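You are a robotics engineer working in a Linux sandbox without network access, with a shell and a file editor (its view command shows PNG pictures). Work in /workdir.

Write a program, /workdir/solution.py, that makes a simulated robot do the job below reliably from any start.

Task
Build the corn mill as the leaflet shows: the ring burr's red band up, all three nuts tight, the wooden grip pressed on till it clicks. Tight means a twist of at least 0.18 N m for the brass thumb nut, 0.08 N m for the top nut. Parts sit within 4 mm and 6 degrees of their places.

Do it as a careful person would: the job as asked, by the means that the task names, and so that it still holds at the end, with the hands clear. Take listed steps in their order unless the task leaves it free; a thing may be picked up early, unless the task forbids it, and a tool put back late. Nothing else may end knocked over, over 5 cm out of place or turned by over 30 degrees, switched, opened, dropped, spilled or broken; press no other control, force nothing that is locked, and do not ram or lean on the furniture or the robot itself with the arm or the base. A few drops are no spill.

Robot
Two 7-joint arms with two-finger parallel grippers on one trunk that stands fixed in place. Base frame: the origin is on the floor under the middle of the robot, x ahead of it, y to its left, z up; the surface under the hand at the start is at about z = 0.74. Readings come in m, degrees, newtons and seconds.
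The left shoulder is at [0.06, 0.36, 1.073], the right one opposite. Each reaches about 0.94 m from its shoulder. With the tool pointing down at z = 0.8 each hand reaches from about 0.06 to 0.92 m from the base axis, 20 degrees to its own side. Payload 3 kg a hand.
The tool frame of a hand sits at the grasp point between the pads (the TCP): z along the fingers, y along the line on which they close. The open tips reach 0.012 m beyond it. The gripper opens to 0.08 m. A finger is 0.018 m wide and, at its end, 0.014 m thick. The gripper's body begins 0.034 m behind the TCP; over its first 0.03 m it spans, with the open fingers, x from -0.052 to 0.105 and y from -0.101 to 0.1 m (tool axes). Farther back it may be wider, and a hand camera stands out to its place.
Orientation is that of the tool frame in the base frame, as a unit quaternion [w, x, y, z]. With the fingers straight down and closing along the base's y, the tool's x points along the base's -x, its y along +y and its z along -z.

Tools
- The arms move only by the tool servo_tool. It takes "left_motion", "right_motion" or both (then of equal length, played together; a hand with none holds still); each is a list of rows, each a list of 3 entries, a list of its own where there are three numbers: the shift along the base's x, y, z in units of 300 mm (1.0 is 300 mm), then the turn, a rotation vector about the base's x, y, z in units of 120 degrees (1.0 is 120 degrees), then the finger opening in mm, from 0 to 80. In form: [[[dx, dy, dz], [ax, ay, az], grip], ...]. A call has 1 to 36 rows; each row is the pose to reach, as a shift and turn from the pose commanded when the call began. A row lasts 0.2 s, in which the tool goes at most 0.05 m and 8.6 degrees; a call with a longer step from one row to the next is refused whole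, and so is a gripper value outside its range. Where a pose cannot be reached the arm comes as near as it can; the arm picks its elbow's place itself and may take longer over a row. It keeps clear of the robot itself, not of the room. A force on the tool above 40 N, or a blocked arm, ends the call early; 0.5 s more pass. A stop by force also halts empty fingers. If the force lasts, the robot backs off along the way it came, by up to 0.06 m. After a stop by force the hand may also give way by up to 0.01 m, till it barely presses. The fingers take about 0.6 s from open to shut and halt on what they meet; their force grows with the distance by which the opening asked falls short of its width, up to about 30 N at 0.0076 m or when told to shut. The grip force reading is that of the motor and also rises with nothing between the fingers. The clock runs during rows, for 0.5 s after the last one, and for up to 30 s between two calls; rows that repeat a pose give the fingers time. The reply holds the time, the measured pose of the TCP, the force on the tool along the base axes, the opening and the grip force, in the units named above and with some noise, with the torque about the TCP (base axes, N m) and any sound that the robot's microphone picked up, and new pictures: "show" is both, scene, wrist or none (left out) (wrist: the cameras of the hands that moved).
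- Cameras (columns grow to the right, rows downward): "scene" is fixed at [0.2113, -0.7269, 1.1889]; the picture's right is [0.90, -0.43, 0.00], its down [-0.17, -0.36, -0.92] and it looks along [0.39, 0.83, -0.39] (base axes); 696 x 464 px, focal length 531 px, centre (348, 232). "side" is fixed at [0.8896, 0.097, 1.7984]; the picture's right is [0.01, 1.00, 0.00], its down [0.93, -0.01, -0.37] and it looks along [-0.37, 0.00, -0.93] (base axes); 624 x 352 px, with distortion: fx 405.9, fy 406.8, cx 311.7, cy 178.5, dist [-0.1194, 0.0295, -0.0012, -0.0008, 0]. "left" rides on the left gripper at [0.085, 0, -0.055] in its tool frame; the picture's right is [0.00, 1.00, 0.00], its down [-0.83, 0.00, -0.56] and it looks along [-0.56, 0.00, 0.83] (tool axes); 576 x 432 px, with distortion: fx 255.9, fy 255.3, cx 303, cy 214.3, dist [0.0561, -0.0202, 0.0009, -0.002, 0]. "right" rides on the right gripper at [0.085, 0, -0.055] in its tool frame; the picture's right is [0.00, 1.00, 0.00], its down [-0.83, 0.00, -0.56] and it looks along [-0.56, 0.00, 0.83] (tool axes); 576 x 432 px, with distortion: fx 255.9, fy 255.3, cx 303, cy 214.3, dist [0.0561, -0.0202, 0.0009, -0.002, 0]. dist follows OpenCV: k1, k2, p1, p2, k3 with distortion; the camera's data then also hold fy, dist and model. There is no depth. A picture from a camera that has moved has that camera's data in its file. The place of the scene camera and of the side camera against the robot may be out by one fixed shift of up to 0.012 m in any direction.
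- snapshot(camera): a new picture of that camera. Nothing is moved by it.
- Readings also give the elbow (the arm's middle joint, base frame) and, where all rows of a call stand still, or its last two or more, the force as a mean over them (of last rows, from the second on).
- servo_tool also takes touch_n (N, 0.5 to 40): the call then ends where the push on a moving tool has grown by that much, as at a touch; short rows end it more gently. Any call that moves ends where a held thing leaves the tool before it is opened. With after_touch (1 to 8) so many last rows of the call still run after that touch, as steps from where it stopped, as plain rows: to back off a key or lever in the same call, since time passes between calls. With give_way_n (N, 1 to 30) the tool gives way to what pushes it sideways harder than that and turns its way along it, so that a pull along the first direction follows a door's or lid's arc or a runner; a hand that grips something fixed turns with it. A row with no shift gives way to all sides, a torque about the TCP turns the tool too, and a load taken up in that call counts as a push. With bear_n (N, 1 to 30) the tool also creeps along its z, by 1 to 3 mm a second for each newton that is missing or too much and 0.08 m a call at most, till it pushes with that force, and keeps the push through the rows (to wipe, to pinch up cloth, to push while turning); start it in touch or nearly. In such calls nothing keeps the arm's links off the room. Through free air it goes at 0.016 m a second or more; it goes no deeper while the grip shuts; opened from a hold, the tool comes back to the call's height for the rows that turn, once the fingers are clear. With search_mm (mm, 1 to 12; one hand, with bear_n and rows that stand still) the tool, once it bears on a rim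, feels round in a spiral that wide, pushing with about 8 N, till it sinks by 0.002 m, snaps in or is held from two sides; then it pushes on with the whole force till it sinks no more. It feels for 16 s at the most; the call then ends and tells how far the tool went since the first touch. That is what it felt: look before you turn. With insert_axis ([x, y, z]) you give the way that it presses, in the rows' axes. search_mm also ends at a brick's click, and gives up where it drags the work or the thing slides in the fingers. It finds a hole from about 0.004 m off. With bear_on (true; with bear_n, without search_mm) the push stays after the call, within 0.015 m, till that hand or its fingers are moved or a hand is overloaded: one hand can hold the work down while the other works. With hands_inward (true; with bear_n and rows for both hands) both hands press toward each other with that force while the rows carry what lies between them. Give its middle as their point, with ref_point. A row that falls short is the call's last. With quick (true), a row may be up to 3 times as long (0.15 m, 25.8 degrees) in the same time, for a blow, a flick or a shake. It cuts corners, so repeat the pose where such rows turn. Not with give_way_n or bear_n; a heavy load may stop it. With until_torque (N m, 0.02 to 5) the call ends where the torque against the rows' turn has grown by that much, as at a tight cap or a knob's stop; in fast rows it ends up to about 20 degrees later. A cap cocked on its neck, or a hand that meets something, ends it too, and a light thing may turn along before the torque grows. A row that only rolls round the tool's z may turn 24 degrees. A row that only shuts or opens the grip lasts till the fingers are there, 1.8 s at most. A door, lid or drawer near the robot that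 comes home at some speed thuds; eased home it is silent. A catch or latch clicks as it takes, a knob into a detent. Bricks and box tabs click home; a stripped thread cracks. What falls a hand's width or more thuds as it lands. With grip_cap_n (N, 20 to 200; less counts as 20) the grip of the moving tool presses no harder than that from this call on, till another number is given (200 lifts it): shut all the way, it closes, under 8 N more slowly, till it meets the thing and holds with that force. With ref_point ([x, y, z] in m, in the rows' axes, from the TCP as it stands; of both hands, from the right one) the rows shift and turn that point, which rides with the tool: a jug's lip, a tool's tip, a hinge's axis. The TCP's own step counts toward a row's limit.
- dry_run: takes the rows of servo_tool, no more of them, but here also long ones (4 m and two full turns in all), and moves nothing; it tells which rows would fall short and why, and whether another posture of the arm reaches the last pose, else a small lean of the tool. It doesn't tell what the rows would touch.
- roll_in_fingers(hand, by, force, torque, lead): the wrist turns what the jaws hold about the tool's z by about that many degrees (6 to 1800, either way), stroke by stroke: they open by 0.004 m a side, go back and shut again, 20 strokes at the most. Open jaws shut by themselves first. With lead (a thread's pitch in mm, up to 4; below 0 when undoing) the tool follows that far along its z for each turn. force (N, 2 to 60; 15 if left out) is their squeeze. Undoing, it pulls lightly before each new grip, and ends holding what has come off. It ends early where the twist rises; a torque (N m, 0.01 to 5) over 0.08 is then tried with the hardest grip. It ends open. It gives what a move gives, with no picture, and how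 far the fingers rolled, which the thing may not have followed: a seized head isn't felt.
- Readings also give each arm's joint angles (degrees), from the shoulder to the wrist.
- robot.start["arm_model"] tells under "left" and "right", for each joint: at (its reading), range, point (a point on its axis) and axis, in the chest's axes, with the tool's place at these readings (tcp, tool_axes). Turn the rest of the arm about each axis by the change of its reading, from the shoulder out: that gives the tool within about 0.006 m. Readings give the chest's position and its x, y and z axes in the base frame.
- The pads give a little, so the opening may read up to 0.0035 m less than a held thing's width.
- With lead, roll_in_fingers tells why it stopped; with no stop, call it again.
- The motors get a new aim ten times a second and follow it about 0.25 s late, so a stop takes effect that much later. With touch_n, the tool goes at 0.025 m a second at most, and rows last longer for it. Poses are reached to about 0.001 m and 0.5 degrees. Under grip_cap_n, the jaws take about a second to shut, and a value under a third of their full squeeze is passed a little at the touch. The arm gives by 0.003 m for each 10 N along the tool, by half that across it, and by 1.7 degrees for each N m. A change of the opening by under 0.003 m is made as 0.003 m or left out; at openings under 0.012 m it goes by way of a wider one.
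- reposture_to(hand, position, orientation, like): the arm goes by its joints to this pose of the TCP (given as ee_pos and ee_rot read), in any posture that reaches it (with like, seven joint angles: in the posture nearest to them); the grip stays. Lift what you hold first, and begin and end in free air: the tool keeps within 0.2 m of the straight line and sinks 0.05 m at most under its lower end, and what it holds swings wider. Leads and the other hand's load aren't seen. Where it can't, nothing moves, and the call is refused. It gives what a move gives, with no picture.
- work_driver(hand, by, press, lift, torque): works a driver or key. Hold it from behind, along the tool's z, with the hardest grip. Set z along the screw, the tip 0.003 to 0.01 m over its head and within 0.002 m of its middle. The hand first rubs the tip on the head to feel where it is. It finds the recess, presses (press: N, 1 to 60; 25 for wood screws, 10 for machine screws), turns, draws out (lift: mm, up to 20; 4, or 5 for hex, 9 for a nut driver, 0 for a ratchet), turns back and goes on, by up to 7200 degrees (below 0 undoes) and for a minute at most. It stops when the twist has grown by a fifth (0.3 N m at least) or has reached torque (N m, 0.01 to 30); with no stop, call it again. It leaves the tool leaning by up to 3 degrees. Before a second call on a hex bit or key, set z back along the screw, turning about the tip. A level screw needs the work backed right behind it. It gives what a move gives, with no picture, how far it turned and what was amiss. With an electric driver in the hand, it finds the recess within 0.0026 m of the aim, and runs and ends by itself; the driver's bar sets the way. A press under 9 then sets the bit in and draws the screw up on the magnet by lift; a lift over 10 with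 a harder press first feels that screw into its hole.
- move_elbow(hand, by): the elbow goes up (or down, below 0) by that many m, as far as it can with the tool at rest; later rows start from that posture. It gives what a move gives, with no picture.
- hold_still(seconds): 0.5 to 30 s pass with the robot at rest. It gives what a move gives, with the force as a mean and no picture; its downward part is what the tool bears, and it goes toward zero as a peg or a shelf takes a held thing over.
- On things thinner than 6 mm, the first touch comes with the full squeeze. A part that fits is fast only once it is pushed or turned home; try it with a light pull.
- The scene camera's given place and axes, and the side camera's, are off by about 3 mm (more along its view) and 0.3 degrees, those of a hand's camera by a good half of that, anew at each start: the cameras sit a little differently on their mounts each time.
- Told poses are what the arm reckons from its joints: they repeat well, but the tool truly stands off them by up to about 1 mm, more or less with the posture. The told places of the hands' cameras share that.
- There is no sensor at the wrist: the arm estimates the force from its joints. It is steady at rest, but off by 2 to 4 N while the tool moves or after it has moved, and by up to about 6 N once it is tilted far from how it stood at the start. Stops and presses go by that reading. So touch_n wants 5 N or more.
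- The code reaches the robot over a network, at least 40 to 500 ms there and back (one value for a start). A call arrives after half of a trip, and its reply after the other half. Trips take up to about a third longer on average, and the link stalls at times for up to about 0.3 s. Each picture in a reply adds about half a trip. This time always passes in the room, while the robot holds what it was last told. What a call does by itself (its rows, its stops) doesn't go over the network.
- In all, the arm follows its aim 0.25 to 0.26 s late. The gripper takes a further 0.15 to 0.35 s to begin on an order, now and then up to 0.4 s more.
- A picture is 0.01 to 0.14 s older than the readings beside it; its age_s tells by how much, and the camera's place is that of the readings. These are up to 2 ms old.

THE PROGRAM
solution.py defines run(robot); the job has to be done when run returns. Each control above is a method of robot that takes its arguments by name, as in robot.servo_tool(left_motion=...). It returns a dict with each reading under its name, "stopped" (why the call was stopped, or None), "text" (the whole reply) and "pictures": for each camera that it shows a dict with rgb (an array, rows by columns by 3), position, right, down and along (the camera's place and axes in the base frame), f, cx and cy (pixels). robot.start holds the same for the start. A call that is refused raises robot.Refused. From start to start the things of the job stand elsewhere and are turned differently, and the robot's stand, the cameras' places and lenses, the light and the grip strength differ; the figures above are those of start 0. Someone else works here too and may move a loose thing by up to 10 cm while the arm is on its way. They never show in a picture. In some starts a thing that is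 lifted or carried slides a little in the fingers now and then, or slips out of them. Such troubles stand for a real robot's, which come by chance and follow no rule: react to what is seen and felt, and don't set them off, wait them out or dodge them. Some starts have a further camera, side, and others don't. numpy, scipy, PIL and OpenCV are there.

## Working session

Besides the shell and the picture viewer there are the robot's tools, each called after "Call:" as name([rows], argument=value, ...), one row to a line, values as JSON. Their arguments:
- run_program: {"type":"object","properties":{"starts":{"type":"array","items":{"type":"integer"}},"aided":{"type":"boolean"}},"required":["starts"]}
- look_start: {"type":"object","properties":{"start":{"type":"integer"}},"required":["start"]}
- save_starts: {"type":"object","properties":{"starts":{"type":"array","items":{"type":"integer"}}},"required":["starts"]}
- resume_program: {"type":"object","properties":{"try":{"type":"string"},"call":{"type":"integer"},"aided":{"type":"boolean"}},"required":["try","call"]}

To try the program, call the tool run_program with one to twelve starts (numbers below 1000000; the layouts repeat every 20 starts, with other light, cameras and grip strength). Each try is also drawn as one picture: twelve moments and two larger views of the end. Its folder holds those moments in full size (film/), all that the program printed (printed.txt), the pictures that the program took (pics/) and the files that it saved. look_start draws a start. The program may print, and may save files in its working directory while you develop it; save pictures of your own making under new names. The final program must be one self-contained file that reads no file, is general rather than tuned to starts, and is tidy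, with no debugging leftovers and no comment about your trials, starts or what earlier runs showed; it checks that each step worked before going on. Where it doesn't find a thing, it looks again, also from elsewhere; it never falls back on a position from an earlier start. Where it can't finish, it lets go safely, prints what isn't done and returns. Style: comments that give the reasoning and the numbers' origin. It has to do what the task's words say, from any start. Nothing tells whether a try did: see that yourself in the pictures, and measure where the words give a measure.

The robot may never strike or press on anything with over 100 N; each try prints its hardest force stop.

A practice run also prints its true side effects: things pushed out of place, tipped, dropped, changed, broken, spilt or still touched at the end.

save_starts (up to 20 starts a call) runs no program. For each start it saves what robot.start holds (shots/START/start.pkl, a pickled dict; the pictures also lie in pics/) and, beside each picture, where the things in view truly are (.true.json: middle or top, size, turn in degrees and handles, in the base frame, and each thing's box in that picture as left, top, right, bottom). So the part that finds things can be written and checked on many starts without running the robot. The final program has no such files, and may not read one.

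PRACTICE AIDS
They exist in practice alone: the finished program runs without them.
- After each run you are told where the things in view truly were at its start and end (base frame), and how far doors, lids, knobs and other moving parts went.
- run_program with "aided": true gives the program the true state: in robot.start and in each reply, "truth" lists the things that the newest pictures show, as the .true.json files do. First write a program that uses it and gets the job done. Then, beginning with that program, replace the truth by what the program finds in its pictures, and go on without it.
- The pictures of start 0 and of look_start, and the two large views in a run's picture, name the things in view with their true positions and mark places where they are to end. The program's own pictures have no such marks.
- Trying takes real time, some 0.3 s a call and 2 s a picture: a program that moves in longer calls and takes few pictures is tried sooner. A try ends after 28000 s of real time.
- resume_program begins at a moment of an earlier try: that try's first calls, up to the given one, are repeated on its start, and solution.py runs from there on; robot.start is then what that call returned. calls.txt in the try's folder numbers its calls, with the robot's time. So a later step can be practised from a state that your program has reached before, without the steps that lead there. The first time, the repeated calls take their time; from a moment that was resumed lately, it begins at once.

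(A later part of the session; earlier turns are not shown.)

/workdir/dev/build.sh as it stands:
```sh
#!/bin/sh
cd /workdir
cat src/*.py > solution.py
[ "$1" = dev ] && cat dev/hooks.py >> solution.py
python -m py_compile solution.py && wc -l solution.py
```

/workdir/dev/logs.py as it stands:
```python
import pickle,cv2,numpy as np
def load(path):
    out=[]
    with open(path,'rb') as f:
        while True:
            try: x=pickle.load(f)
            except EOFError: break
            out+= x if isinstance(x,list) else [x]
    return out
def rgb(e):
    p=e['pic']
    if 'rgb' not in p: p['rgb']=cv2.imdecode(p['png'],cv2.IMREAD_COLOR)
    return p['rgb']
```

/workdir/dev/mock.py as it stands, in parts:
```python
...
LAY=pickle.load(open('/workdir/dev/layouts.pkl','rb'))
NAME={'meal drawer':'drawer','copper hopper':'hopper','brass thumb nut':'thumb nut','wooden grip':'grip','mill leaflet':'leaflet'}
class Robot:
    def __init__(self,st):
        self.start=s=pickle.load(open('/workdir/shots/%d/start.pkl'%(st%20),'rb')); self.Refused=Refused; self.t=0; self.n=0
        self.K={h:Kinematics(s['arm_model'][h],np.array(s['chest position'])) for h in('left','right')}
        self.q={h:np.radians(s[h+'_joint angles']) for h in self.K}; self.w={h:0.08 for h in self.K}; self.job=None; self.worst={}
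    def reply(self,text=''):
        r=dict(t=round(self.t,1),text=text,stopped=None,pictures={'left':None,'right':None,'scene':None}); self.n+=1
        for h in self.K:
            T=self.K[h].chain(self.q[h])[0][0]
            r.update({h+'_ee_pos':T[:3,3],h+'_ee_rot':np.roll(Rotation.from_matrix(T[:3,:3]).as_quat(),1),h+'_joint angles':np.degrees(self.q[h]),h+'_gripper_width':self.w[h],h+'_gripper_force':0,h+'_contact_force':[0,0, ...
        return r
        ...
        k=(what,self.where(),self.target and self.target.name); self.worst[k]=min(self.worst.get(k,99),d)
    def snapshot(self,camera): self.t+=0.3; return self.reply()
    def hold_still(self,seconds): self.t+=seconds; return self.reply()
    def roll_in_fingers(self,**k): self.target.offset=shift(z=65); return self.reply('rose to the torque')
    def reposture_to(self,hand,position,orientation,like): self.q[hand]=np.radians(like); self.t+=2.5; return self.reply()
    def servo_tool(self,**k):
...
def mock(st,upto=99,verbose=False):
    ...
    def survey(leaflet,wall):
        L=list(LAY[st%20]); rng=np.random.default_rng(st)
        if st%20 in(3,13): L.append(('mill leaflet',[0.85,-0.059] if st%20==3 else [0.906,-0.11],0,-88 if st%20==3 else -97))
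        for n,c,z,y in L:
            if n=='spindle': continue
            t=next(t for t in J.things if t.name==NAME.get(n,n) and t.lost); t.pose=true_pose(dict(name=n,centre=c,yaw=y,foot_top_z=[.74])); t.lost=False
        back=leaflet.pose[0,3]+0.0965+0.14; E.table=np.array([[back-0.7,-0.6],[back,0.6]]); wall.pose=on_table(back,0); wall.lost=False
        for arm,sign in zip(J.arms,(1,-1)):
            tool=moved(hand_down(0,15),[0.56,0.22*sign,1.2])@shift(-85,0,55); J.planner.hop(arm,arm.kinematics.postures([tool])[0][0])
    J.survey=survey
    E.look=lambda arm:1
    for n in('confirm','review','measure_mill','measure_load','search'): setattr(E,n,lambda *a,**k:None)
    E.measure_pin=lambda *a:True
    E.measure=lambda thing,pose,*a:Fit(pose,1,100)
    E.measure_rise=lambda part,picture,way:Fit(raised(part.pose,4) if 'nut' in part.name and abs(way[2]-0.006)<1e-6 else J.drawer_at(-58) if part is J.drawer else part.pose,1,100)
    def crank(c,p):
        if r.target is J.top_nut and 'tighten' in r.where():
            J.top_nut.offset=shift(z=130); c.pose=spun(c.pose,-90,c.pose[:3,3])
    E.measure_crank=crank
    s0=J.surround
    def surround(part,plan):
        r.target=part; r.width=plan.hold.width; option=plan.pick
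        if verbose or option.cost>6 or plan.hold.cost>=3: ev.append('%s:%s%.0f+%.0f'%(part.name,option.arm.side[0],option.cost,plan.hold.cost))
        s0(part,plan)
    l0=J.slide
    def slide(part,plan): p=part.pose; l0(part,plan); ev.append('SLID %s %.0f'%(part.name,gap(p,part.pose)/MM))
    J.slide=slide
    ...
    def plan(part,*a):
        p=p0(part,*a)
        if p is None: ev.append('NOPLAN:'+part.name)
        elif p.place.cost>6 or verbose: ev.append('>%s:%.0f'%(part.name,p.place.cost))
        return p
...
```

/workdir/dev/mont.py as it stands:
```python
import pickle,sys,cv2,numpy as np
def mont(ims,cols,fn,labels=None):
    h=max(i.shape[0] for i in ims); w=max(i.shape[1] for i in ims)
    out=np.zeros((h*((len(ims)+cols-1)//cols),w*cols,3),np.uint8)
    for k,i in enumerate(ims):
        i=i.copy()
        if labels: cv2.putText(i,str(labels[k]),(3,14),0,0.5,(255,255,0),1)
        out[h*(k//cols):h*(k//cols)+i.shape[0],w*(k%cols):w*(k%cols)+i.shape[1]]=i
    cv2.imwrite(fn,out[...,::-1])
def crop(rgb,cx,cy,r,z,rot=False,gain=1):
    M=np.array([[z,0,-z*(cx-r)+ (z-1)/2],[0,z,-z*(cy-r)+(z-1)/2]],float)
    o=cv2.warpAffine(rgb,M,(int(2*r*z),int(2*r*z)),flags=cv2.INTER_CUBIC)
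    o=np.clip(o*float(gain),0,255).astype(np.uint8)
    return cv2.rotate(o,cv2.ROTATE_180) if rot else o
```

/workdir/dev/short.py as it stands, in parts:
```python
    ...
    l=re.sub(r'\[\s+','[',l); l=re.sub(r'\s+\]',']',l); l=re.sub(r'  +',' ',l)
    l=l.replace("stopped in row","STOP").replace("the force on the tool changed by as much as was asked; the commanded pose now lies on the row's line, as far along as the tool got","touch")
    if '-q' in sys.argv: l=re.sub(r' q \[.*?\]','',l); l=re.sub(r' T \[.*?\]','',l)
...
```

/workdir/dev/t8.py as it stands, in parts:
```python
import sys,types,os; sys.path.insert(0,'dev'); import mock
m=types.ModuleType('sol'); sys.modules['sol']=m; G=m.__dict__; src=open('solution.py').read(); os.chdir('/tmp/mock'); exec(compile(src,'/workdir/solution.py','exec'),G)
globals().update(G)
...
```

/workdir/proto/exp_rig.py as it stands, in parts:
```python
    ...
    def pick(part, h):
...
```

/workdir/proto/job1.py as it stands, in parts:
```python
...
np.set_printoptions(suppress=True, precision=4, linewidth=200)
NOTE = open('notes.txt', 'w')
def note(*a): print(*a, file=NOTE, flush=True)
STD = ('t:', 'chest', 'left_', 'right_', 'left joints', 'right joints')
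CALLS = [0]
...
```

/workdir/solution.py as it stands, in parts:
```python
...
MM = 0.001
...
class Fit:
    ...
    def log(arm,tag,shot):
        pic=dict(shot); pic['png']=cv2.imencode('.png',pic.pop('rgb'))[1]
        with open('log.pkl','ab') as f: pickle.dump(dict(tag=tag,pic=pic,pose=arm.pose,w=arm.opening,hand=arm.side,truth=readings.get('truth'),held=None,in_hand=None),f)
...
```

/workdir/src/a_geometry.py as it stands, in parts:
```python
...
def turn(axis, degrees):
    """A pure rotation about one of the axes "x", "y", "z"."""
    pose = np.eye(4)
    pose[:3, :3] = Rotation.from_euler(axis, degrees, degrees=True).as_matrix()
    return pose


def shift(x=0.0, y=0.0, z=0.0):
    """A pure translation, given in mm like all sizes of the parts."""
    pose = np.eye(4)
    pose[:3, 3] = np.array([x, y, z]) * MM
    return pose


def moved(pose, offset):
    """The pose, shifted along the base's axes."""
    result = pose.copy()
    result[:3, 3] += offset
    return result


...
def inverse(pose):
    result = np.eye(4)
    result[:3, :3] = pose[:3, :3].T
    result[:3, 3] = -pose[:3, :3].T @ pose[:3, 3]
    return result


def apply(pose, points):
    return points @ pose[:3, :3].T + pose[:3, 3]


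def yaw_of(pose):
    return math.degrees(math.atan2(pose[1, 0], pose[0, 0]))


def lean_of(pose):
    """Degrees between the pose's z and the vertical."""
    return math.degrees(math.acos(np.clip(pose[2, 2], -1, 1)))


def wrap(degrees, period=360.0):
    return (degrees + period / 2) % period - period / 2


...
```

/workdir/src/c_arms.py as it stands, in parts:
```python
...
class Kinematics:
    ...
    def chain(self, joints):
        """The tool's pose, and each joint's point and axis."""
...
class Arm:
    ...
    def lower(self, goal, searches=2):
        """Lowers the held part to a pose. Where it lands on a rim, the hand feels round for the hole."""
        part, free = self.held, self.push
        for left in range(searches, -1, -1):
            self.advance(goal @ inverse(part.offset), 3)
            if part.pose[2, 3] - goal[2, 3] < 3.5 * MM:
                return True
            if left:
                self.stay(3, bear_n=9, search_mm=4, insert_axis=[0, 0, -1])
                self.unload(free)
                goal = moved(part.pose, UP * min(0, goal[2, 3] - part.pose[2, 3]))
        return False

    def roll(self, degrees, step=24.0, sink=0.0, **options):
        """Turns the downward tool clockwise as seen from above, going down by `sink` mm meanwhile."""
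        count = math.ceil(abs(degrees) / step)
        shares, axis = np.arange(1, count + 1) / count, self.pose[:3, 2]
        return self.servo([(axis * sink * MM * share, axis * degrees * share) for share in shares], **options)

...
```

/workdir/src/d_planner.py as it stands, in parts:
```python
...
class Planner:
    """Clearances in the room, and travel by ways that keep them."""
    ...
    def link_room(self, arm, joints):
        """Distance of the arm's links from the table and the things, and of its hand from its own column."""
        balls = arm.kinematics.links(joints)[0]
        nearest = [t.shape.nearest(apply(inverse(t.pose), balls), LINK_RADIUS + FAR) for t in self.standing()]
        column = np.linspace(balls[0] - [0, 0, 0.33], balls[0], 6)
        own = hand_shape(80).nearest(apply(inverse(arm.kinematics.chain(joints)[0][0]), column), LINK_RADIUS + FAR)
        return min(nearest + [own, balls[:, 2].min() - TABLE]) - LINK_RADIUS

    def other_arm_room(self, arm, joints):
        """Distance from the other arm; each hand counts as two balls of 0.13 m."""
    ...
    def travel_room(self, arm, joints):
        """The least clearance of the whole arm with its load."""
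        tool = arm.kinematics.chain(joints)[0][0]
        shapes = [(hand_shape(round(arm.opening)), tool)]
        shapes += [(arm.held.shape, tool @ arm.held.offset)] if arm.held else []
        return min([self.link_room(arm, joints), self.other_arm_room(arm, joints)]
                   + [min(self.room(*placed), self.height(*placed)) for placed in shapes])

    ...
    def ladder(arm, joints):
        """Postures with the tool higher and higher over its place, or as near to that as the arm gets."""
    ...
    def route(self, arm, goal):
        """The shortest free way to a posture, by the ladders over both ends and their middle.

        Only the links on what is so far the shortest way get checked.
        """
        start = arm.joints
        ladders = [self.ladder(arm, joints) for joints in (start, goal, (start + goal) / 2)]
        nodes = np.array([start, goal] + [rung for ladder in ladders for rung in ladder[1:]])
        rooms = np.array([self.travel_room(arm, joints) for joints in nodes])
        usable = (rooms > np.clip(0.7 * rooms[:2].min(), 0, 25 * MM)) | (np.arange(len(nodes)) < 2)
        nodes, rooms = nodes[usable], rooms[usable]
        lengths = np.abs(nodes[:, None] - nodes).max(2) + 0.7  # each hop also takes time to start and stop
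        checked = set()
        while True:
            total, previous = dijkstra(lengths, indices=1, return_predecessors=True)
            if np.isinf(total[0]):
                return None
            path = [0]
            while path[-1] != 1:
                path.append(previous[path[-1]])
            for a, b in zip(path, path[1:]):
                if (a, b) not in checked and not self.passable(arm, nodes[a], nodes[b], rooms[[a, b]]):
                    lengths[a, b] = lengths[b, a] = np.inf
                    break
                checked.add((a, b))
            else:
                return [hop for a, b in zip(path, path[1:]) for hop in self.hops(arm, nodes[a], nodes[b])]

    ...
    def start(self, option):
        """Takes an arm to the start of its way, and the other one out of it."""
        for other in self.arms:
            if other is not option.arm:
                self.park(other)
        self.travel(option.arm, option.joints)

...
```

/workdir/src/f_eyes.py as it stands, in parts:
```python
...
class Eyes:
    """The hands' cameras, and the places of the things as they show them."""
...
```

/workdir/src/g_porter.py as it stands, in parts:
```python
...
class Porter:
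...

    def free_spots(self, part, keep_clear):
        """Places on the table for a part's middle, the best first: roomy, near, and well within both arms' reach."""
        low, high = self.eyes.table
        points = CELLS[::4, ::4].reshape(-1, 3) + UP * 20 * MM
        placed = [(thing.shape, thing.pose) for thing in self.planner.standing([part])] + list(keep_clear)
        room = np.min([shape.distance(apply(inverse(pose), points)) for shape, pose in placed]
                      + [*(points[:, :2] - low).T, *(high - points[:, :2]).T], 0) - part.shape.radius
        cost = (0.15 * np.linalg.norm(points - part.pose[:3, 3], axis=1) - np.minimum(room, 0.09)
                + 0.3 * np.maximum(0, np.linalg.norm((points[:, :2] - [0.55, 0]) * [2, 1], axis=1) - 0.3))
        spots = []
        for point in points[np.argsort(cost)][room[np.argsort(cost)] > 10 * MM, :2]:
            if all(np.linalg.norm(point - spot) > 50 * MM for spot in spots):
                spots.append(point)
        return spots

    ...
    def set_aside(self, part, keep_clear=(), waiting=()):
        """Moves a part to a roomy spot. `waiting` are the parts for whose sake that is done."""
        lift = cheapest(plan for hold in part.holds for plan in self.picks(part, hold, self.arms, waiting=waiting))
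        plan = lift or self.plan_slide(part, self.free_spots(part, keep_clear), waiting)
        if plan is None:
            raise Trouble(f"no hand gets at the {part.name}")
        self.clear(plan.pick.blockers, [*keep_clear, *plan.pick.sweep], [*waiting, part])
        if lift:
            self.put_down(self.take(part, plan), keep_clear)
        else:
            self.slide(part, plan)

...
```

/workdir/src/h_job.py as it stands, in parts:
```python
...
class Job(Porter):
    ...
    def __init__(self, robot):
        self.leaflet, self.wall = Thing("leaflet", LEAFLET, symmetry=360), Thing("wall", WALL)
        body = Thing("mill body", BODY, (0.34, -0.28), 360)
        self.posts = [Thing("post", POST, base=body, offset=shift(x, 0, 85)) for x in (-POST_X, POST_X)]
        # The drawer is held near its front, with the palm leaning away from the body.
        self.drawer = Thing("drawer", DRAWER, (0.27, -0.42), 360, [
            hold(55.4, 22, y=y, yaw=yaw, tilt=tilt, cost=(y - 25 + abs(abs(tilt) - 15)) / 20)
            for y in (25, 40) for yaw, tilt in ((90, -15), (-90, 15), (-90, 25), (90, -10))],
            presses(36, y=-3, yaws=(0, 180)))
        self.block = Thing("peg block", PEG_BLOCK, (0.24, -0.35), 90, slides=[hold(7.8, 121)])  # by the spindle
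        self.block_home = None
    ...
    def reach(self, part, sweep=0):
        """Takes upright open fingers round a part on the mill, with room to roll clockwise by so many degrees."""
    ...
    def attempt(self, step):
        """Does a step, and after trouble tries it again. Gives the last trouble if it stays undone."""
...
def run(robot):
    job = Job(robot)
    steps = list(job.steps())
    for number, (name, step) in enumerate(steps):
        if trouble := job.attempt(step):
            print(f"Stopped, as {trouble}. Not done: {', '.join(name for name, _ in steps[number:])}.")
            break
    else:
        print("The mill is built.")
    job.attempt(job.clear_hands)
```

```bash
cd /workdir; python - <<'E'
def sub(f,a,b):
    s=open(f).read(); assert s.count(a)==1,(f,a,s.count(a)); open(f,'w').write(s.replace(a,b))
f='/workdir/src/g_porter.py'
sub(f,'''    def free_spots(self, part, keep_clear):
        """Places on the table for a part's middle, the best first: roomy, near, and well within both arms' reach."""
''','''    def free_spots(self, part, keep_clear, toll=0.15):
        """Places on the table for a part's middle, the best first: roomy, near, and well within both arms' reach.

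        `toll` is how much room a longer way has to gain.
        """
''')
sub(f,'cost = (0.15 * np','cost = (toll * np')
sub(f,'self.free_spots(part, keep_clear), waiting)','self.free_spots(part, keep_clear, toll=0.9), waiting)')
E
cd dev; cat > /tmp/t.py <<'E'
import sys; sys.path.insert(0,'/workdir/dev')
from mock import *
r0=Planner.route
def route(self,arm,goal):
    r=r0(self,arm,goal)
    if r is None:
        print(arm.side,arm.held and arm.held.name,[f.name for f in traceback.extract_stack()][-6:])
        for q in (arm.joints,goal):
            for x in self.ladder(arm,q):
                T=arm.kinematics.chain(x)[0][0]; print(np.degrees(x).round(),T[:3,3].round(3),'%.0f %.0f %.0f'%(self.link_room(arm,x)/MM,self.other_arm_room(arm,x)/MM,self.travel_room(arm,x)/MM))
            print()
    return r
Planner.route=route
mock(8,3)
E
python /tmp/t.py; python mock.py 9 5
```

```text
8 sim 104 calls 51 cpu 8 >drawer:17 ASIDE:crank
9 sim 488 calls 296 cpu 50 >drawer:30 ASIDE:peg block SLID peg block 43 SLID peg block 43
5 sim 463 calls 280 cpu 50 NOPLAN:bridge ASIDE:bridge SLID bridge 215
```

```bash
cd /workdir/dev; sed -i 's/mock(8,3)/mock(8)/' /tmp/t.py; python /tmp/t.py
```

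```text
right None ['pinch', 'surround', 'surround', 'start', 'travel', 'route']
[-53. -26.  -1. 133.  -1.  73.  -9.] [ 0.3  -0.7   1.15] 40 350 40
[-53. -26.  -1. 126.  -1.  80.  -9.] [ 0.3 -0.7  1.2] 40 349 40

[  73.   66.  -30.   77.   -4.   -1. -139.] [0.58 0.3  0.83] 29 249 29
[  73.   60.  -29.   80.   -5.    1. -141.] [0.58 0.3  0.88] 40 237 40
[  73.   53.  -28.   83.   -6.    5. -143.] [0.58 0.3  0.94] 40 230 40
[  73.   46.  -28.   84.   -7.    9. -145.] [0.58 0.3  1.  ] 40 230 40
[  73.   41.  -27.   82.   -7.   15. -148.] [0.58 0.3  1.06] 40 232 40
[  72.   38.  -26.   79.   -7.   21. -150.] [0.58 0.3  1.12] 40 223 40
[  72.   35.  -25.   74.   -6.   29. -152.] [0.58 0.3  1.18] 40 217 40

8 sim 486 calls 291 cpu 69 >drawer:17 ASIDE:crank [Trouble: no free way for the right arm.] top nut:l1+4
```

```bash
cd /workdir; python - <<'E'
def sub(f,a,b):
    s=open(f).read(); assert s.count(a)==1,(f,a,s.count(a)); open(f,'w').write(s.replace(a,b))
f='/workdir/src/d_planner.py'
sub(f,'''        """The shortest free way to a posture, by the ladders over both ends and their middle.
''','''        """The shortest free way to a posture, by the ladders over both ends and their middle, or with the arm drawn in.
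''')
sub(f,'''        nodes = np.array([start, goal] + [rung for ladder in ladders for rung in ladder[1:]])
''','''        drawn_in = [np.r_[ladder[0][0], np.radians([-10, 0, 120, 0, 70]), ladder[0][6]] for ladder in ladders]
        nodes = np.array([start, goal] + [rung for ladder in ladders for rung in ladder[1:]] + drawn_in)
''')
E
cat > dev/hooks.py <<'E'


# ---------------------------------------------------------------- development hooks (not in the final program)
import io, os, pickle, sys, time, traceback
np.set_printoptions(suppress=True, precision=1, linewidth=220, floatmode='fixed')
NOTE = open('notes.txt', 'w')
def note(*a): print(*a, file=NOTE, flush=True)
_print = print
def print(*a): _print('#%d' % DEV['n'], *a); note('PRINT', *a)
DEV = dict(n=0, job=None, truth=[], step=0, picture=None)
SHAPE_NAMES = {id(v): k for k, v in list(globals().items()) if isinstance(v, Shape)}
TRUE_NAME = {'drawer': 'meal drawer', 'hopper': 'copper hopper', 'thumb nut': 'brass thumb nut', 'grip': 'wooden grip', 'leaflet': 'mill leaflet'}
TRUE_OFFSET = {'mill body': shift(0, 22.5), 'meal drawer': shift(0, -33), 'crank': shift(-38), 'mill leaflet': shift(0, -96.5)}

class Saver(pickle.Pickler):
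    def persistent_id(self, o):
        if isinstance(o, Shape): return 'shape:' + SHAPE_NAMES[id(o)]
        if isinstance(o, Spy): return 'robot'
        if isinstance(o, type) and o.__name__ in ('Job', 'Arm', 'Thing', 'Hold', 'Eyes', 'Planner', 'Kinematics', 'Seat'): return 'shape:' + o.__name__
        if isinstance(o, dict) and o is DEV['job'].arms[0].readings.get('pictures'): return 'none'
def freeze(job):
    b = io.BytesIO(); Saver(b).dump(job); return b.getvalue()
def thaw(data, robot):
    class Loader(pickle.Unpickler):
        def persistent_load(self, key): return robot if key == 'robot' else None if key == 'none' else globals()[key[6:]]
    return Loader(io.BytesIO(data)).load()
def stack_names():
    return '>'.join(f.name for f in traceback.extract_stack() if f.filename == traceback.extract_stack()[-1].filename and f.name not in (
        'call', 'servo', 'attempt', 'move', 'put', 'run', 'spied', 'stack_names', 'wrapped', 'logged', 'stay', 'shoot', '<genexpr>', 'step_logged', 'hop'))
def body_frame():
    mill = DEV['job'].mill
    return np.eye(4) if mill.pose is None else inverse(mill.pose)

class Spy:
    def __init__(self, robot): self.robot, self.start, self.Refused = robot, robot.start, robot.Refused
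    def __getattr__(self, control):
        def spied(**a):
            side = a.get('hand') or a.get('camera') or ('left' if 'left_motion' in a else 'right' if 'right_motion' in a else None)
            try: r = getattr(self.robot, control)(**a)
            except self.Refused as e:
                note('REFUSED', control, side, stack_names(), e); raise
            DEV['n'] += 1
            if r.get('truth') and r['pictures']: DEV['truth'] = r['truth']
            if control == 'hold_still' and a['seconds'] == 0.5: return r
            B = body_frame(); line = '#%d t%.0f %s %s' % (DEV['n'], r['t'], control[:4], stack_names())
            if side in ('left', 'right'):
                R = Rotation.from_quat(np.roll(r[side + '_ee_rot'], -1)).as_matrix(); Rb = B[:3, :3] @ R
                line += ' %s p%s yaw %.0f lean %.0f F%s w%.1f' % (side[0], apply(B, np.array(r[side + '_ee_pos'])) / MM, math.degrees(math.atan2(-Rb[0, 1], Rb[1, 1])), math.degrees(math.acos(min(1, -R[2, 2]))),
                        B[:3, :3] @ r[side + '_contact_force'], r[side + '_gripper_width'] / MM)
                if control[:4] in ('repo', 'roll'): line += ' q%s' % np.round(r[side + '_joint angles']).astype(int)
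            opts = {k: v for k, v in a.items() if 'motion' not in k and k not in ('hand', 'position', 'orientation', 'like', 'camera', 'insert_axis')}
            extra = [l.replace("the force on the tool changed by as much as was asked; the commanded pose now lies on the row's line, as far along as the tool got", 'TOUCH')
                     for l in r['text'].split('\n') if l and not l.startswith(('t:', 'chest', 'left_', 'right_', 'left joints', 'right joints', 'truth'))]
            note(line, opts or '', extra or '')
            if control == 'snapshot':
                pic = dict(r['pictures'][side]); pic['png'] = cv2.imencode('.png', pic.pop('rgb'))[1]
                with open('log.pkl', 'ab') as f:
                    pickle.dump(dict(n=DEV['n'], where=stack_names(), hand=side, pic=pic, truth=r.get('truth'), job=freeze(DEV['job'])), f)
            return r
        return spied

def versus(thing, pose=None):
    """belief in the body's frame, and its error against the truth"""
    pose = thing.pose if pose is None else pose
    if pose is None: return '%s ?' % thing.name
    P = body_frame() @ pose if thing is not DEV['job'].mill else pose
    text = '%s%s %s yaw %.1f lean %.1f' % (thing.name, ' LOST' if thing.lost else '', P[:3, 3] / MM, yaw_of(P), lean_of(P))
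    ts = [t for t in DEV['truth'] if t['name'] == TRUE_NAME.get(thing.name, thing.name)]
    if ts:
        t = min(ts, key=lambda t: np.linalg.norm(np.array(t['centre']) - pose[:3, 3]))
        T = moved(turn('z', t['yaw']), [*t['centre'][:2], t['foot_top_z'][0]]) @ TRUE_OFFSET.get(t['name'], np.eye(4))
        mid = np.array([0, 0, thing.shape.middle[2]])
        e = body_frame()[:3, :3] @ (apply(pose, mid) - apply(T, mid)) / MM
        text += ' ERR%s%s' % (e, '!!' if np.linalg.norm(e) > 3 else '')
        if thing.symmetry: text += ' dyaw %.1f' % wrap(yaw_of(pose) - t['yaw'], thing.symmetry)
        if t.get('tilt', 0) > 1.5: text += ' truetilt %.0f' % t['tilt']
        if 'nut' in thing.name or thing.name in ('spindle', 'crank'): text += ' trueyaw %.1f' % t['yaw']
    return text
def watch(name):
    inner = getattr(Eyes, name)
    def wrapped(self, thing, *a, **k):
        t0 = time.process_time(); DEV['supports'] = outer = DEV.get('supports', []); DEV['supports'] = mine = []
        try:
            r = inner(self, thing, *a, **k); return r
        finally:
            DEV['supports'] = outer + mine if len(traceback.extract_stack()) and stack_names().endswith(('measure_mill', 'review')) else []
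            if not stack_names().endswith('measure_mill'):
                r = locals().get('r')
                note('     ', name, versus(thing, r.pose if isinstance(r, Fit) else None), 'sup', ' '.join(mine[-4:]), '(%.1fs)' % (time.process_time() - t0))
    setattr(Eyes, name, wrapped)
for _n in ('confirm', 'measure_mill', 'measure_pin', 'measure_load', 'measure_rise', 'measure_crank'): watch(_n)
_fit = fit
def fit(*a, **k):
    r = _fit(*a, **k); DEV.setdefault('supports', []).append('%.2f/%d' % (r.support, r.points)); return r
_search = Eyes.search
def search(self, wanted, pictures):
    t0 = time.process_time(); _search(self, wanted, pictures)
    for t in wanted: note('      search', versus(t))
    note('      search took %.0fs' % (time.process_time() - t0))
Eyes.search = search
_surround = Porter.surround
def logged(self, part, plan):
    note('  PLAN', part.name, plan.pick.arm.side, 'hold', (part.holds + part.slides if type(part.holds) is type(part.slides) else [*part.holds, *part.slides]).index(plan.hold), 'cost %.1f' % plan.cost)
    _surround(self, part, plan)
Porter.surround = logged

def run(robot):
    robot = Spy(robot); first = 0
    if robot.start['t'] > 1:
        spec = open('/workdir/dev/resume.txt').read().split()
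        state = pickle.load(open('/workdir/runs/%s/state_%s.pkl' % tuple(spec[:2]), 'rb'))
        job = thaw(state['job'], robot); first = state['step']; DEV['n'] = int(spec[1]); last = int(spec[2]) if len(spec) > 2 else 99
        job.arms[0].readings.update(robot.start)
    else:
        job = Job(robot); last = int(open('/workdir/dev/last.txt').read()) if os.path.exists('/workdir/dev/last.txt') else 99
        with open('log.pkl', 'ab') as f: pickle.dump(dict(n=0, where='start', start={k: v for k, v in robot.start.items()}), f)
    DEV['job'] = job; DEV['truth'] = robot.start.get('truth', [])
    steps = list(job.steps())
    for number, (name, step) in list(enumerate(steps))[first:last + 1]:
        note('==== STEP %d %s at call %d cpu %.0f' % (number, name, DEV['n'], time.process_time()))
        pickle.dump(dict(job=freeze(job), step=number), open('state_%d.pkl' % DEV['n'], 'wb'))
        if trouble := job.attempt(step):
            print(f"Stopped, as {trouble}. Not done: {', '.join(name for name, _ in steps[number:])}.")
            break
    else:
        print("The mill is built.")
    job.attempt(job.clear_hands)
    note('==== END cpu %.0f' % time.process_time())
E
dev/build.sh dev; cd dev; python /tmp/t.py
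```

```text
2131 solution.py
8 sim 498 calls 295 cpu 63 >drawer:17 ASIDE:crank top nut:l1+4
```

Call:
run_program(starts=[229,225], aided=true)

```text
start 229: the program crashed; ended at 0 s after 0 calls; force stops 0; side effects: none; picture: runs/017_start229/film.png
truly, at the start (base frame, m): mill body middle [0.47, 0.047, 0.82], turned 177.0 degrees; meal drawer middle [0.28, 0.145, 0.758], turned -28.0 degrees; spindle middle [0.419, 0.217, 0.818], turned -69.0 degrees; cone burr middle [0.412, 0.38, 0.754], turned 106.0 degrees; ring burr middle [0.594, 0.215, 0.754], turned 92.0 degrees; copper hopper middle [0.286, 0.385, 0.765], turned 136.0 degrees; bridge middle [0.47, -0.228, 0.746], turned 14.0 degrees; spacer middle [0.251, -0.141, 0.75], turned -58.0 degrees; crank middle [0.634, -0.247, 0.751], turned -104.0 degrees; brass thumb nut middle [0.561, -0.139, 0.747], turned 40.0 degrees; brass thumb nut middle [0.51, -0.105, 0.747], turned -56.0 degrees; top nut middle [0.371, -0.31, 0.75], turned 20.0 degrees; wooden grip middle [0.371, -0.409, 0.756], turned 28.0 degrees; mill leaflet middle [0.759, 0.042, 0.873], turned -91.0 degrees; peg block middle [0.419, 0.217, 0.75], turned -69.0 degrees
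truly, at the end (base frame, m): mill body middle [0.47, 0.047, 0.82], turned 177.0 degrees; meal drawer middle [0.28, 0.145, 0.758], turned -28.0 degrees; spindle middle [0.419, 0.217, 0.818], turned -69.0 degrees; cone burr middle [0.412, 0.38, 0.754], turned 106.0 degrees; ring burr middle [0.594, 0.215, 0.754], turned 92.0 degrees; copper hopper middle [0.286, 0.385, 0.765], turned 136.0 degrees; bridge middle [0.47, -0.228, 0.746], turned 14.0 degrees; spacer middle [0.251, -0.141, 0.75], turned -58.0 degrees; crank middle [0.634, -0.247, 0.751], turned -104.0 degrees; brass thumb nut middle [0.561, -0.139, 0.747], turned 40.0 degrees; brass thumb nut middle [0.51, -0.105, 0.747], turned -56.0 degrees; top nut middle [0.371, -0.31, 0.75], turned 20.0 degrees; wooden grip middle [0.371, -0.409, 0.756], turned 28.0 degrees; mill leaflet middle [0.759, 0.042, 0.873], turned -91.0 degrees; peg block middle [0.419, 0.217, 0.75], turned -69.0 degrees
Traceback (most recent call last):
  File "solution.py", line 2123, in run
    note('==== STEP %d %s at call %d cpu %.0f' % (number, name, DEV['n'], time.process_time()))
    ~~~~^^^^^^^^^^^^^^^^^^^^^^^^^^^^^^^^^^^^^^^^^^^^^^^^^^^^^^^^^^^^^^^^^^^^^^^^^^^^^^^^^^^^^^^
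  File "solution.py", line 2010, in note
    def note(*a): print(*a, file=NOTE, flush=True)
                  ~~~~~^^^^^^^^^^^^^^^^^^^^^^^^^^^
TypeError: print() got an unexpected keyword argument 'file'

start 225: the program crashed; ended at 0 s after 0 calls; force stops 0; side effects: none; picture: runs/017_start225/film.png
truly, at the start (base frame, m): mill body middle [0.412, 0.09, 0.82], turned -84.0 degrees; meal drawer middle [0.299, 0.245, 0.758], turned -92.0 degrees; spindle middle [0.472, 0.273, 0.818], turned -56.0 degrees; cone burr middle [0.56, 0.242, 0.754], turned -155.0 degrees; ring burr middle [0.418, 0.446, 0.754], turned -138.0 degrees; copper hopper middle [0.29, 0.432, 0.765], turned 96.0 degrees; bridge middle [0.568, 0.035, 0.746], turned -111.0 degrees; spacer middle [0.593, 0.177, 0.75], turned 83.0 degrees; crank middle [0.464, -0.076, 0.751], turned 97.0 degrees; brass thumb nut middle [0.264, 0.008, 0.747], turned -56.0 degrees; brass thumb nut middle [0.238, -0.083, 0.747], turned 141.0 degrees; top nut middle [0.365, -0.283, 0.75], turned -53.0 degrees; wooden grip middle [0.402, -0.193, 0.756], turned -77.0 degrees; mill leaflet middle [0.736, 0.063, 0.873], turned -89.0 degrees; peg block middle [0.472, 0.273, 0.75], turned -56.0 degrees
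truly, at the end (base frame, m): mill body middle [0.412, 0.09, 0.82], turned -84.0 degrees; meal drawer middle [0.299, 0.245, 0.758], turned -92.0 degrees; spindle middle [0.472, 0.273, 0.818], turned -56.0 degrees; cone burr middle [0.56, 0.242, 0.754], turned -155.0 degrees; ring burr middle [0.418, 0.446, 0.754], turned -138.0 degrees; copper hopper middle [0.29, 0.432, 0.765], turned 96.0 degrees; bridge middle [0.568, 0.035, 0.746], turned -111.0 degrees; spacer middle [0.593, 0.177, 0.75], turned 83.0 degrees; crank middle [0.464, -0.076, 0.751], turned 97.0 degrees; brass thumb nut middle [0.264, 0.008, 0.747], turned -56.0 degrees; brass thumb nut middle [0.238, -0.083, 0.747], turned 141.0 degrees; top nut middle [0.365, -0.283, 0.75], turned -53.0 degrees; wooden grip middle [0.402, -0.193, 0.756], turned -77.0 degrees; mill leaflet middle [0.736, 0.063, 0.873], turned -89.0 degrees; peg block middle [0.472, 0.273, 0.75], turned -56.0 degrees
Traceback (most recent call last):
  File "solution.py", line 2123, in run
    note('==== STEP %d %s at call %d cpu %.0f' % (number, name, DEV['n'], time.process_time()))
    ~~~~^^^^^^^^^^^^^^^^^^^^^^^^^^^^^^^^^^^^^^^^^^^^^^^^^^^^^^^^^^^^^^^^^^^^^^^^^^^^^^^^^^^^^^^
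  File "solution.py", line 2010, in note
    def note(*a): print(*a, file=NOTE, flush=True)
                  ~~~~~^^^^^^^^^^^^^^^^^^^^^^^^^^^
TypeError: print() got an unexpected keyword argument 'file'
```

```bash
cd /workdir; python - <<'E'
s=open('dev/hooks.py').read()
s=s.replace("def note(*a): print(*a, file=NOTE, flush=True)\n_print = print\n","_print = print\ndef note(*a): _print(*a, file=NOTE, flush=True)\n")
open('dev/hooks.py','w').write(s)
E
dev/build.sh dev; mkdir -p /tmp/h; cd /tmp/h; cat > t.py <<'E'
import sys,runpy,glob; sys.path.insert(0,'/workdir/dev')
import mock,numpy as np
from lib import *
L=load(glob.glob('/workdir/runs/*_start204/log.pkl')[0])
r=mock.Robot(4); r.check=lambda h:None; r.width=55
for e in L: rgb(e)
for h in('left','right'): r.start['pictures'][h]=next(e['pic'] for e in L if e['hand']==h and e['tag']=='start')
S={h:[e for e in L if e['hand']==h and e['tag']=='survey'] for h in('left','right')}; k=[0]
def snapshot(camera):
    k[0]+=1
    if k[0]>8: raise SystemExit
    x=r.reply(); e=S[camera].pop(0) if len(S[camera])>1 else S[camera][0]; x['pictures'][camera]=dict(e['pic']); x['truth']=e['truth']; return x
r.snapshot=snapshot
runpy.run_path('/workdir/solution.py')['run'](r)
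E
python t.py; cut -c1-220 notes.txt | head -70
```

```text
2131 solution.py
#17 Trouble: no free way for the left arm.
#31 Trouble: the drawer isn't where it was.
#39 Trouble: the drawer isn't where it was.
#46 Trouble: the drawer isn't where it was.
==== STEP 0 find the parts at call 0 cpu 1
#1 t1 serv find_all>survey>set_grip l p[ 497.7  233.2 1119.0] yaw -0 lean 0 F[0.0 0.0 0.0] w80.0  
#2 t3 repo find_all>survey>reposture l p[ 475.0  251.5 1099.3] yaw 0 lean 40 F[0.0 0.0 0.0] w80.0 q[  9   4   2 108   7 107  11]  
#3 t4 serv find_all>survey>set_grip r p[ 542.7 -214.2 1080.0] yaw 0 lean 0 F[0.0 0.0 0.0] w80.0  
#4 t7 repo find_all>survey>reposture r p[ 512.0 -369.0 1054.3] yaw 0 lean 40 F[0.0 0.0 0.0] w80.0 q[ -5  10   4 107  -1 103   0]  
#6 t7 snap find_all>survey l p[ 475.0  251.5 1099.3] yaw 0 lean 40 F[0.0 0.0 0.0] w80.0  
#8 t8 snap find_all>survey r p[ 512.0 -369.0 1054.3] yaw 0 lean 40 F[0.0 0.0 0.0] w80.0  
#9 t9 serv find_all>survey>set_grip l p[ 475.0  251.5 1099.3] yaw 0 lean 40 F[0.0 0.0 0.0] w80.0  
#10 t11 repo find_all>survey>reposture l p[ 616.8  191.5 1137.4] yaw -0 lean 15 F[0.0 0.0 0.0] w80.0 q[14 14  2 89  4 92 15]  
#11 t12 serv find_all>survey>set_grip r p[ 512.0 -369.0 1054.3] yaw 0 lean 40 F[0.0 0.0 0.0] w80.0  
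#12 t15 repo find_all>survey>reposture r p[ 669.3 -309.0 1112.3] yaw 0 lean 15 F[0.0 0.0 0.0] w80.0 q[ 2 20  4 83  0 92  5]  
#14 t15 snap find_all>survey l p[ 616.8  191.5 1137.4] yaw -0 lean 15 F[0.0 0.0 0.0] w80.0  
#16 t16 snap find_all>survey r p[ 669.3 -309.0 1112.3] yaw 0 lean 15 F[0.0 0.0 0.0] w80.0  
      search mill body [478.9  54.2 740.0] yaw -94.8 lean 0.0 ERR[ 3.9 -1.1  0.0]!! dyaw 0.2
      search drawer [-265.3 -125.9    0.0] yaw 179.9 lean 0.0 ERR[6.0 0.3 0.0]!! dyaw 0.1
      search peg block [-156.8   44.2    0.0] yaw 99.8 lean 0.0 ERR[ 5.4 -2.5  0.0]!! dyaw -0.0
      search hopper [-424.3 -135.6   -0.0] yaw 94.8 lean 0.0 ERR[ 9.3  4.0 -0.0]!!
      search bridge [246.1 217.0   0.0] yaw -156.5 lean 0.0 ERR[ 5.3 -1.9  0.0]!! dyaw -0.3
      search crank [280.8 -10.8   0.0] yaw -177.1 lean 0.0 ERR[ 6.0 -2.4  0.0]!! dyaw 0.1 trueyaw 88.0
      search thumb nut [ -39.2 -208.9    0.0] yaw 94.8 lean 0.0 ERR[ 3.4 -0.7  0.0]!! trueyaw -51.0
      search thumb nut [  57.4 -197.9    0.0] yaw 94.8 lean 0.0 ERR[ 3.6 -0.7  0.0]!! trueyaw -8.0
      search grip [147.3 106.7   0.0] yaw 94.8 lean 0.0 ERR[ 5.6 -1.6  0.0]!!
      search ring burr [-378.3   83.1    0.0] yaw 94.8 lean 0.0 ERR[6.5 2.9 0.0]!!
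      search cone burr ?
      search spacer [207.7 103.7   0.0] yaw 94.8 lean 0.0 ERR[ 4.5 -1.6  0.0]!!
      search top nut [-281.3  -50.2    0.0] yaw 94.8 lean 0.0 ERR[-532.2  115.3    0.0]!! trueyaw -19.0
      search took 19s
#17 t18 repo find_all>find>view>start>park>travel>reposture r p[ 766.5 -115.4  410.0] yaw 50 lean 0 F[0.0 0.0 0.0] w80.0 q[-53 -26  -1 133  -1  73  -9]  
PRINT Trouble: no free way for the left arm.
#18 t21 repo find_all>find>view>start>travel>reposture l p[205.7  82.6 289.7] yaw -41 lean 5 F[0.0 0.0 0.0] w80.0 q[ 28  32  26  84 -20  66 -78]  
#19 t23 repo find_all>find>view>start>travel>reposture l p[ 507.5 -214.2  286.6] yaw -175 lean 30 F[0.0 0.0 0.0] w80.0 q[  42   49   50   79  -43   39 -172]  
#20 t24 serv find_all>find>view>set_grip l p[ 507.5 -214.2  286.6] yaw -175 lean 30 F[0.0 0.0 0.0] w80.0  
#22 t24 snap find_all>find>view>look l p[ 507.5 -214.2  286.6] yaw -175 lean 30 F[0.0 0.0 0.0] w80.0  
      search cone burr [ 623.6 -386.5    0.0] yaw 94.8 lean 0.0 ERR[ 908.3 -337.6    0.0]!!
      search took 0s
==== STEP 1 put the drawer in at call 22 cpu 27
  PLAN drawer right hold 1 cost 2.6
#23 t25 serv insert_drawer>fetch>take>pinch>surround>set_grip r p[ 766.5 -115.4  410.0] yaw 50 lean 0 F[0.0 0.0 0.0] w69.4  
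#24 t28 repo insert_drawer>fetch>take>pinch>surround>start>park>travel>reposture l p[231.9  89.6 296.6] yaw -105 lean 19 F[0.0 0.0 0.0] w80.0 q[  18   31   37   93  -33   48 -131]  
#25 t30 repo insert_drawer>fetch>take>pinch>surround>start>park>travel>reposture l p[-166.2  186.5  336.1] yaw -26 lean 16 F[0.0 0.0 0.0] w80.0 q[ -6  12  24 106 -22  56 -90]  
#26 t33 repo insert_drawer>fetch>take>pinch>surround>start>park>travel>reposture l p[-628.6 -232.2  410.0] yaw 140 lean 0 F[0.0 0.0 0.0] w80.0 q[-53 -26  -1 133  -1  73  -9]  
#27 t35 repo insert_drawer>fetch>take>pinch>surround>start>travel>reposture r p[316.0 231.9 422.2] yaw 72 lean 4 F[0.0 0.0 0.0] w69.4 q[ 2 15  5 85  2 83 29]  
#28 t38 repo insert_drawer>fetch>take>pinch>surround>start>travel>reposture r p[-32.0 146.5 263.9] yaw 82 lean 9 F[0.0 0.0 0.0] w69.4 q[29 37  9 75  3 73 48]  
#29 t40 repo insert_drawer>fetch>take>pinch>surround>start>travel>reposture r p[-265.4 -150.9   82.0] yaw 90 lean 15 F[0.0 0.0 0.0] w69.4 q[57 59 12 64  4 63 66]  
#31 t41 snap insert_drawer>fetch>take>pinch>surround>look r p[-265.4 -150.9   82.0] yaw 90 lean 15 F[0.0 0.0 0.0] w69.4  
      search drawer [-456.0 -362.4    0.0] yaw -4.5 lean 0.0 ERR[-184.7 -236.3    0.0]!! dyaw 175.7
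      search took 3s
      confirm drawer [-456.0 -362.4    0.0] yaw -4.5 lean 0.0 ERR[-184.7 -236.3    0.0]!! dyaw 175.7 sup 0.21/385 0.15/470 0.30/145 0.29/138 (4.3s)
      search hopper LOST [-424.3 -135.6   -0.0] yaw 94.8 lean 0.0 ERR[ 9.3  4.0 -0.0]!!
      search took 0s
      confirm hopper LOST [-424.3 -135.6   -0.0] yaw 94.8 lean 0.0 ERR[ 9.3  4.0 -0.0]!! sup 0.13/533 0.16/320 0.10/440 0.06/239 (0.5s)
PRINT Trouble: the drawer isn't where it was.
#32 t43 serv recover r p[-265.4 -150.9  215.0] yaw 90 lean 15 F[0.0 0.0 0.0] w69.4 {'touch_n': 15} 
  PLAN drawer left hold 13 cost 7.8
#33 t44 serv insert_drawer>fetch>set_aside>slide>pinch>surround>set_grip l p[-628.6 -232.2  410.0] yaw 140 lean 0 F[0.0 0.0 0.0] w14.0  
#34 t46 repo insert_drawer>fetch>set_aside>slide>pinch>surround>start>park>travel>reposture r p[317.0 215.0 366.7] yaw 72 lean 4 F[0.0 0.0 0.0] w69.4 q[ 2 12  6 97  2 74 30]  
#35 t49 repo insert_drawer>fetch>set_aside>slide>pinch>surround>start>park>travel>reposture r p[ 766.5 -115.4  410.0] yaw 50 lean 0 F[0.0 0.0 0.0] w69.4 q[-53 -26  -1 133  -1  73  -9]  
#36 t51 repo insert_drawer>fetch>set_aside>slide>pinch>surround>start>travel>reposture l p[-479.4 -259.3  125.6] yaw 158 lean 45 F[0.0 0.0 0.0] w14.0 q[ -2   5 -52 151  23  70 -16]  
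#37 t54 repo insert_drawer>fetch>set_aside>slide>pinch>surround>start>travel>reposture l p[-456.2 -365.4  108.4] yaw 176 lean 30 F[0.0 0.0 0.0] w14.0 q[  48   37 -102  168   47   67  -23]  
#39 t54 snap insert_drawer>fetch>set_aside>slide>pinch>surround>look l p[-456.2 -365.4  108.4] yaw 176 lean 30 F[0.0 0.0 0.0] w14.0  
      search drawer [-553.3 -369.5    0.0] yaw -4.6 lean 0.0 ERR[-281.9 -243.3    0.0]!! dyaw 175.7
      search took 2s
      confirm drawer [-553.3 -369.5    0.0] yaw -4.6 lean 0.0 ERR[-281.9 -243.3    0.0]!! dyaw 175.7 sup 0.17/267 0.07/234 0.42/145 0.26/185 (2.9s)
PRINT Trouble: the drawer isn't where it was.
#40 t56 serv recover l p[-456.2 -365.4  215.0] yaw 176 lean 30 F[0.0 0.0 0.0] w14.0 {'touch_n': 15} 
  PLAN drawer left hold 2 cost 6.6
#41 t57 serv insert_drawer>fetch>take>pinch>surround>set_grip l p[-456.2 -365.4  215.0] yaw 176 lean 30 F[0.0 0.0 0.0] w69.4  
#42 t59 repo insert_drawer>fetch>take>pinch>surround>start>travel>reposture l p[-474.8 -249.5  126.4] yaw 145 lean 50 F[0.0 0.0 0.0] w69.4 q[ 21  22 -63 142  18  80  -8]  
#43 t62 repo insert_drawer>fetch>take>pinch>surround>start>travel>reposture l p[-468.3   19.8  397.7] yaw 119 lean 0 F[0.0 0.0 0.0] w69.4 q[-18 -10   0 120   0  70   6]  
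#44 t64 repo insert_drawer>fetch>take>pinch>surround>start>travel>reposture l p[-551.3 -344.6   82.0] yaw -95 lean 25 F[0.0 0.0 0.0] w69.4 q[-98  -3  30 168  73  27  33]  
```

Call:
run_program(starts=[229,225], aided=true)

```text
start 229: the program crashed; ended at 7 s after 6 calls; force stops 0; side effects: none; picture: runs/018_start229/film.png
truly, at the start (base frame, m): mill body middle [0.47, 0.047, 0.82], turned 177.0 degrees; meal drawer middle [0.28, 0.145, 0.758], turned -28.0 degrees; spindle middle [0.419, 0.217, 0.818], turned -69.0 degrees; cone burr middle [0.412, 0.38, 0.754], turned 106.0 degrees; ring burr middle [0.594, 0.215, 0.754], turned 92.0 degrees; copper hopper middle [0.286, 0.385, 0.765], turned 136.0 degrees; bridge middle [0.47, -0.228, 0.746], turned 14.0 degrees; spacer middle [0.251, -0.141, 0.75], turned -58.0 degrees; crank middle [0.634, -0.247, 0.751], turned -104.0 degrees; brass thumb nut middle [0.561, -0.139, 0.747], turned 40.0 degrees; brass thumb nut middle [0.51, -0.105, 0.747], turned -56.0 degrees; top nut middle [0.371, -0.31, 0.75], turned 20.0 degrees; wooden grip middle [0.371, -0.409, 0.756], turned 28.0 degrees; mill leaflet middle [0.759, 0.042, 0.873], turned -91.0 degrees; peg block middle [0.419, 0.217, 0.75], turned -69.0 degrees
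truly, at the end (base frame, m): mill body middle [0.47, 0.047, 0.82], turned 177.0 degrees; meal drawer middle [0.28, 0.145, 0.758], turned -28.0 degrees; spindle middle [0.419, 0.217, 0.818], turned -69.0 degrees; cone burr middle [0.412, 0.38, 0.754], turned 106.0 degrees; ring burr middle [0.594, 0.215, 0.754], turned 92.0 degrees; copper hopper middle [0.286, 0.385, 0.765], turned 136.0 degrees; bridge middle [0.47, -0.228, 0.746], turned 14.0 degrees; spacer middle [0.251, -0.141, 0.75], turned -58.0 degrees; crank middle [0.634, -0.247, 0.751], turned -104.0 degrees; brass thumb nut middle [0.561, -0.139, 0.747], turned 40.0 degrees; brass thumb nut middle [0.51, -0.105, 0.747], turned -56.0 degrees; top nut middle [0.371, -0.31, 0.75], turned 20.0 degrees; wooden grip middle [0.371, -0.409, 0.756], turned 28.0 degrees; peg block middle [0.419, 0.217, 0.75], turned -69.0 degrees; mill leaflet middle [0.759, 0.042, 0.873], turned -91.0 degrees
Traceback (most recent call last):
  File "solution.py", line 2125, in run
    if trouble := job.attempt(step):
                  ~~~~~~~~~~~^^^^^^
  File "solution.py", line 1981, in attempt
    step()
    ~~~~^^
  File "solution.py", line 1691, in find_all
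    self.survey(self.leaflet, self.wall)
    ~~~~~~~~~~~^^^^^^^^^^^^^^^^^^^^^^^^^
  File "solution.py", line 1374, in survey
    views[arm].append((self.eyes.shoot(arm), arm.pose))
                       ~~~~~~~~~~~~~~~^^^^^
  File "solution.py", line 1152, in shoot
    return arm.call("snapshot", camera=arm.side)["pictures"][arm.side]
           ~~~~~~~~^^^^^^^^^^^^^^^^^^^^^^^^^^^^^
  File "solution.py", line 485, in call
    reply = getattr(self.robot, control)(**arguments)
  File "solution.py", line 2048, in spied
    B = body_frame(); line = '#%d t%.0f %s %s' % (DEV['n'], r['t'], control[:4], stack_names())
                                                            ~^^^^^
KeyError: 't'

start 225: the program crashed; ended at 8 s after 6 calls; force stops 0; side effects: none; picture: runs/018_start225/film.png
truly, at the start (base frame, m): mill body middle [0.412, 0.09, 0.82], turned -84.0 degrees; meal drawer middle [0.299, 0.245, 0.758], turned -92.0 degrees; spindle middle [0.472, 0.273, 0.818], turned -56.0 degrees; cone burr middle [0.56, 0.242, 0.754], turned -155.0 degrees; ring burr middle [0.418, 0.446, 0.754], turned -138.0 degrees; copper hopper middle [0.29, 0.432, 0.765], turned 96.0 degrees; bridge middle [0.568, 0.035, 0.746], turned -111.0 degrees; spacer middle [0.593, 0.177, 0.75], turned 83.0 degrees; crank middle [0.464, -0.076, 0.751], turned 97.0 degrees; brass thumb nut middle [0.264, 0.008, 0.747], turned -56.0 degrees; brass thumb nut middle [0.238, -0.083, 0.747], turned 141.0 degrees; top nut middle [0.365, -0.283, 0.75], turned -53.0 degrees; wooden grip middle [0.402, -0.193, 0.756], turned -77.0 degrees; mill leaflet middle [0.736, 0.063, 0.873], turned -89.0 degrees; peg block middle [0.472, 0.273, 0.75], turned -56.0 degrees
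truly, at the end (base frame, m): mill body middle [0.412, 0.09, 0.82], turned -84.0 degrees; meal drawer middle [0.299, 0.245, 0.758], turned -92.0 degrees; spindle middle [0.472, 0.273, 0.818], turned -56.0 degrees; cone burr middle [0.56, 0.242, 0.754], turned -155.0 degrees; ring burr middle [0.418, 0.446, 0.754], turned -138.0 degrees; copper hopper middle [0.29, 0.432, 0.765], turned 96.0 degrees; bridge middle [0.568, 0.035, 0.746], turned -111.0 degrees; spacer middle [0.593, 0.177, 0.75], turned 83.0 degrees; crank middle [0.464, -0.076, 0.751], turned 97.0 degrees; brass thumb nut middle [0.264, 0.008, 0.747], turned -56.0 degrees; brass thumb nut middle [0.238, -0.083, 0.747], turned 141.0 degrees; top nut middle [0.365, -0.283, 0.75], turned -53.0 degrees; wooden grip middle [0.402, -0.193, 0.756], turned -77.0 degrees; peg block middle [0.472, 0.273, 0.75], turned -56.0 degrees; mill leaflet middle [0.736, 0.063, 0.873], turned -89.0 degrees
Traceback (most recent call last):
  File "solution.py", line 2125, in run
    if trouble := job.attempt(step):
                  ~~~~~~~~~~~^^^^^^
  File "solution.py", line 1981, in attempt
    step()
    ~~~~^^
  File "solution.py", line 1691, in find_all
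    self.survey(self.leaflet, self.wall)
    ~~~~~~~~~~~^^^^^^^^^^^^^^^^^^^^^^^^^
  File "solution.py", line 1374, in survey
    views[arm].append((self.eyes.shoot(arm), arm.pose))
                       ~~~~~~~~~~~~~~~^^^^^
  File "solution.py", line 1152, in shoot
    return arm.call("snapshot", camera=arm.side)["pictures"][arm.side]
           ~~~~~~~~^^^^^^^^^^^^^^^^^^^^^^^^^^^^^
  File "solution.py", line 485, in call
    reply = getattr(self.robot, control)(**arguments)
  File "solution.py", line 2048, in spied
    B = body_frame(); line = '#%d t%.0f %s %s' % (DEV['n'], r['t'], control[:4], stack_names())
                                                            ~^^^^^
KeyError: 't'
```

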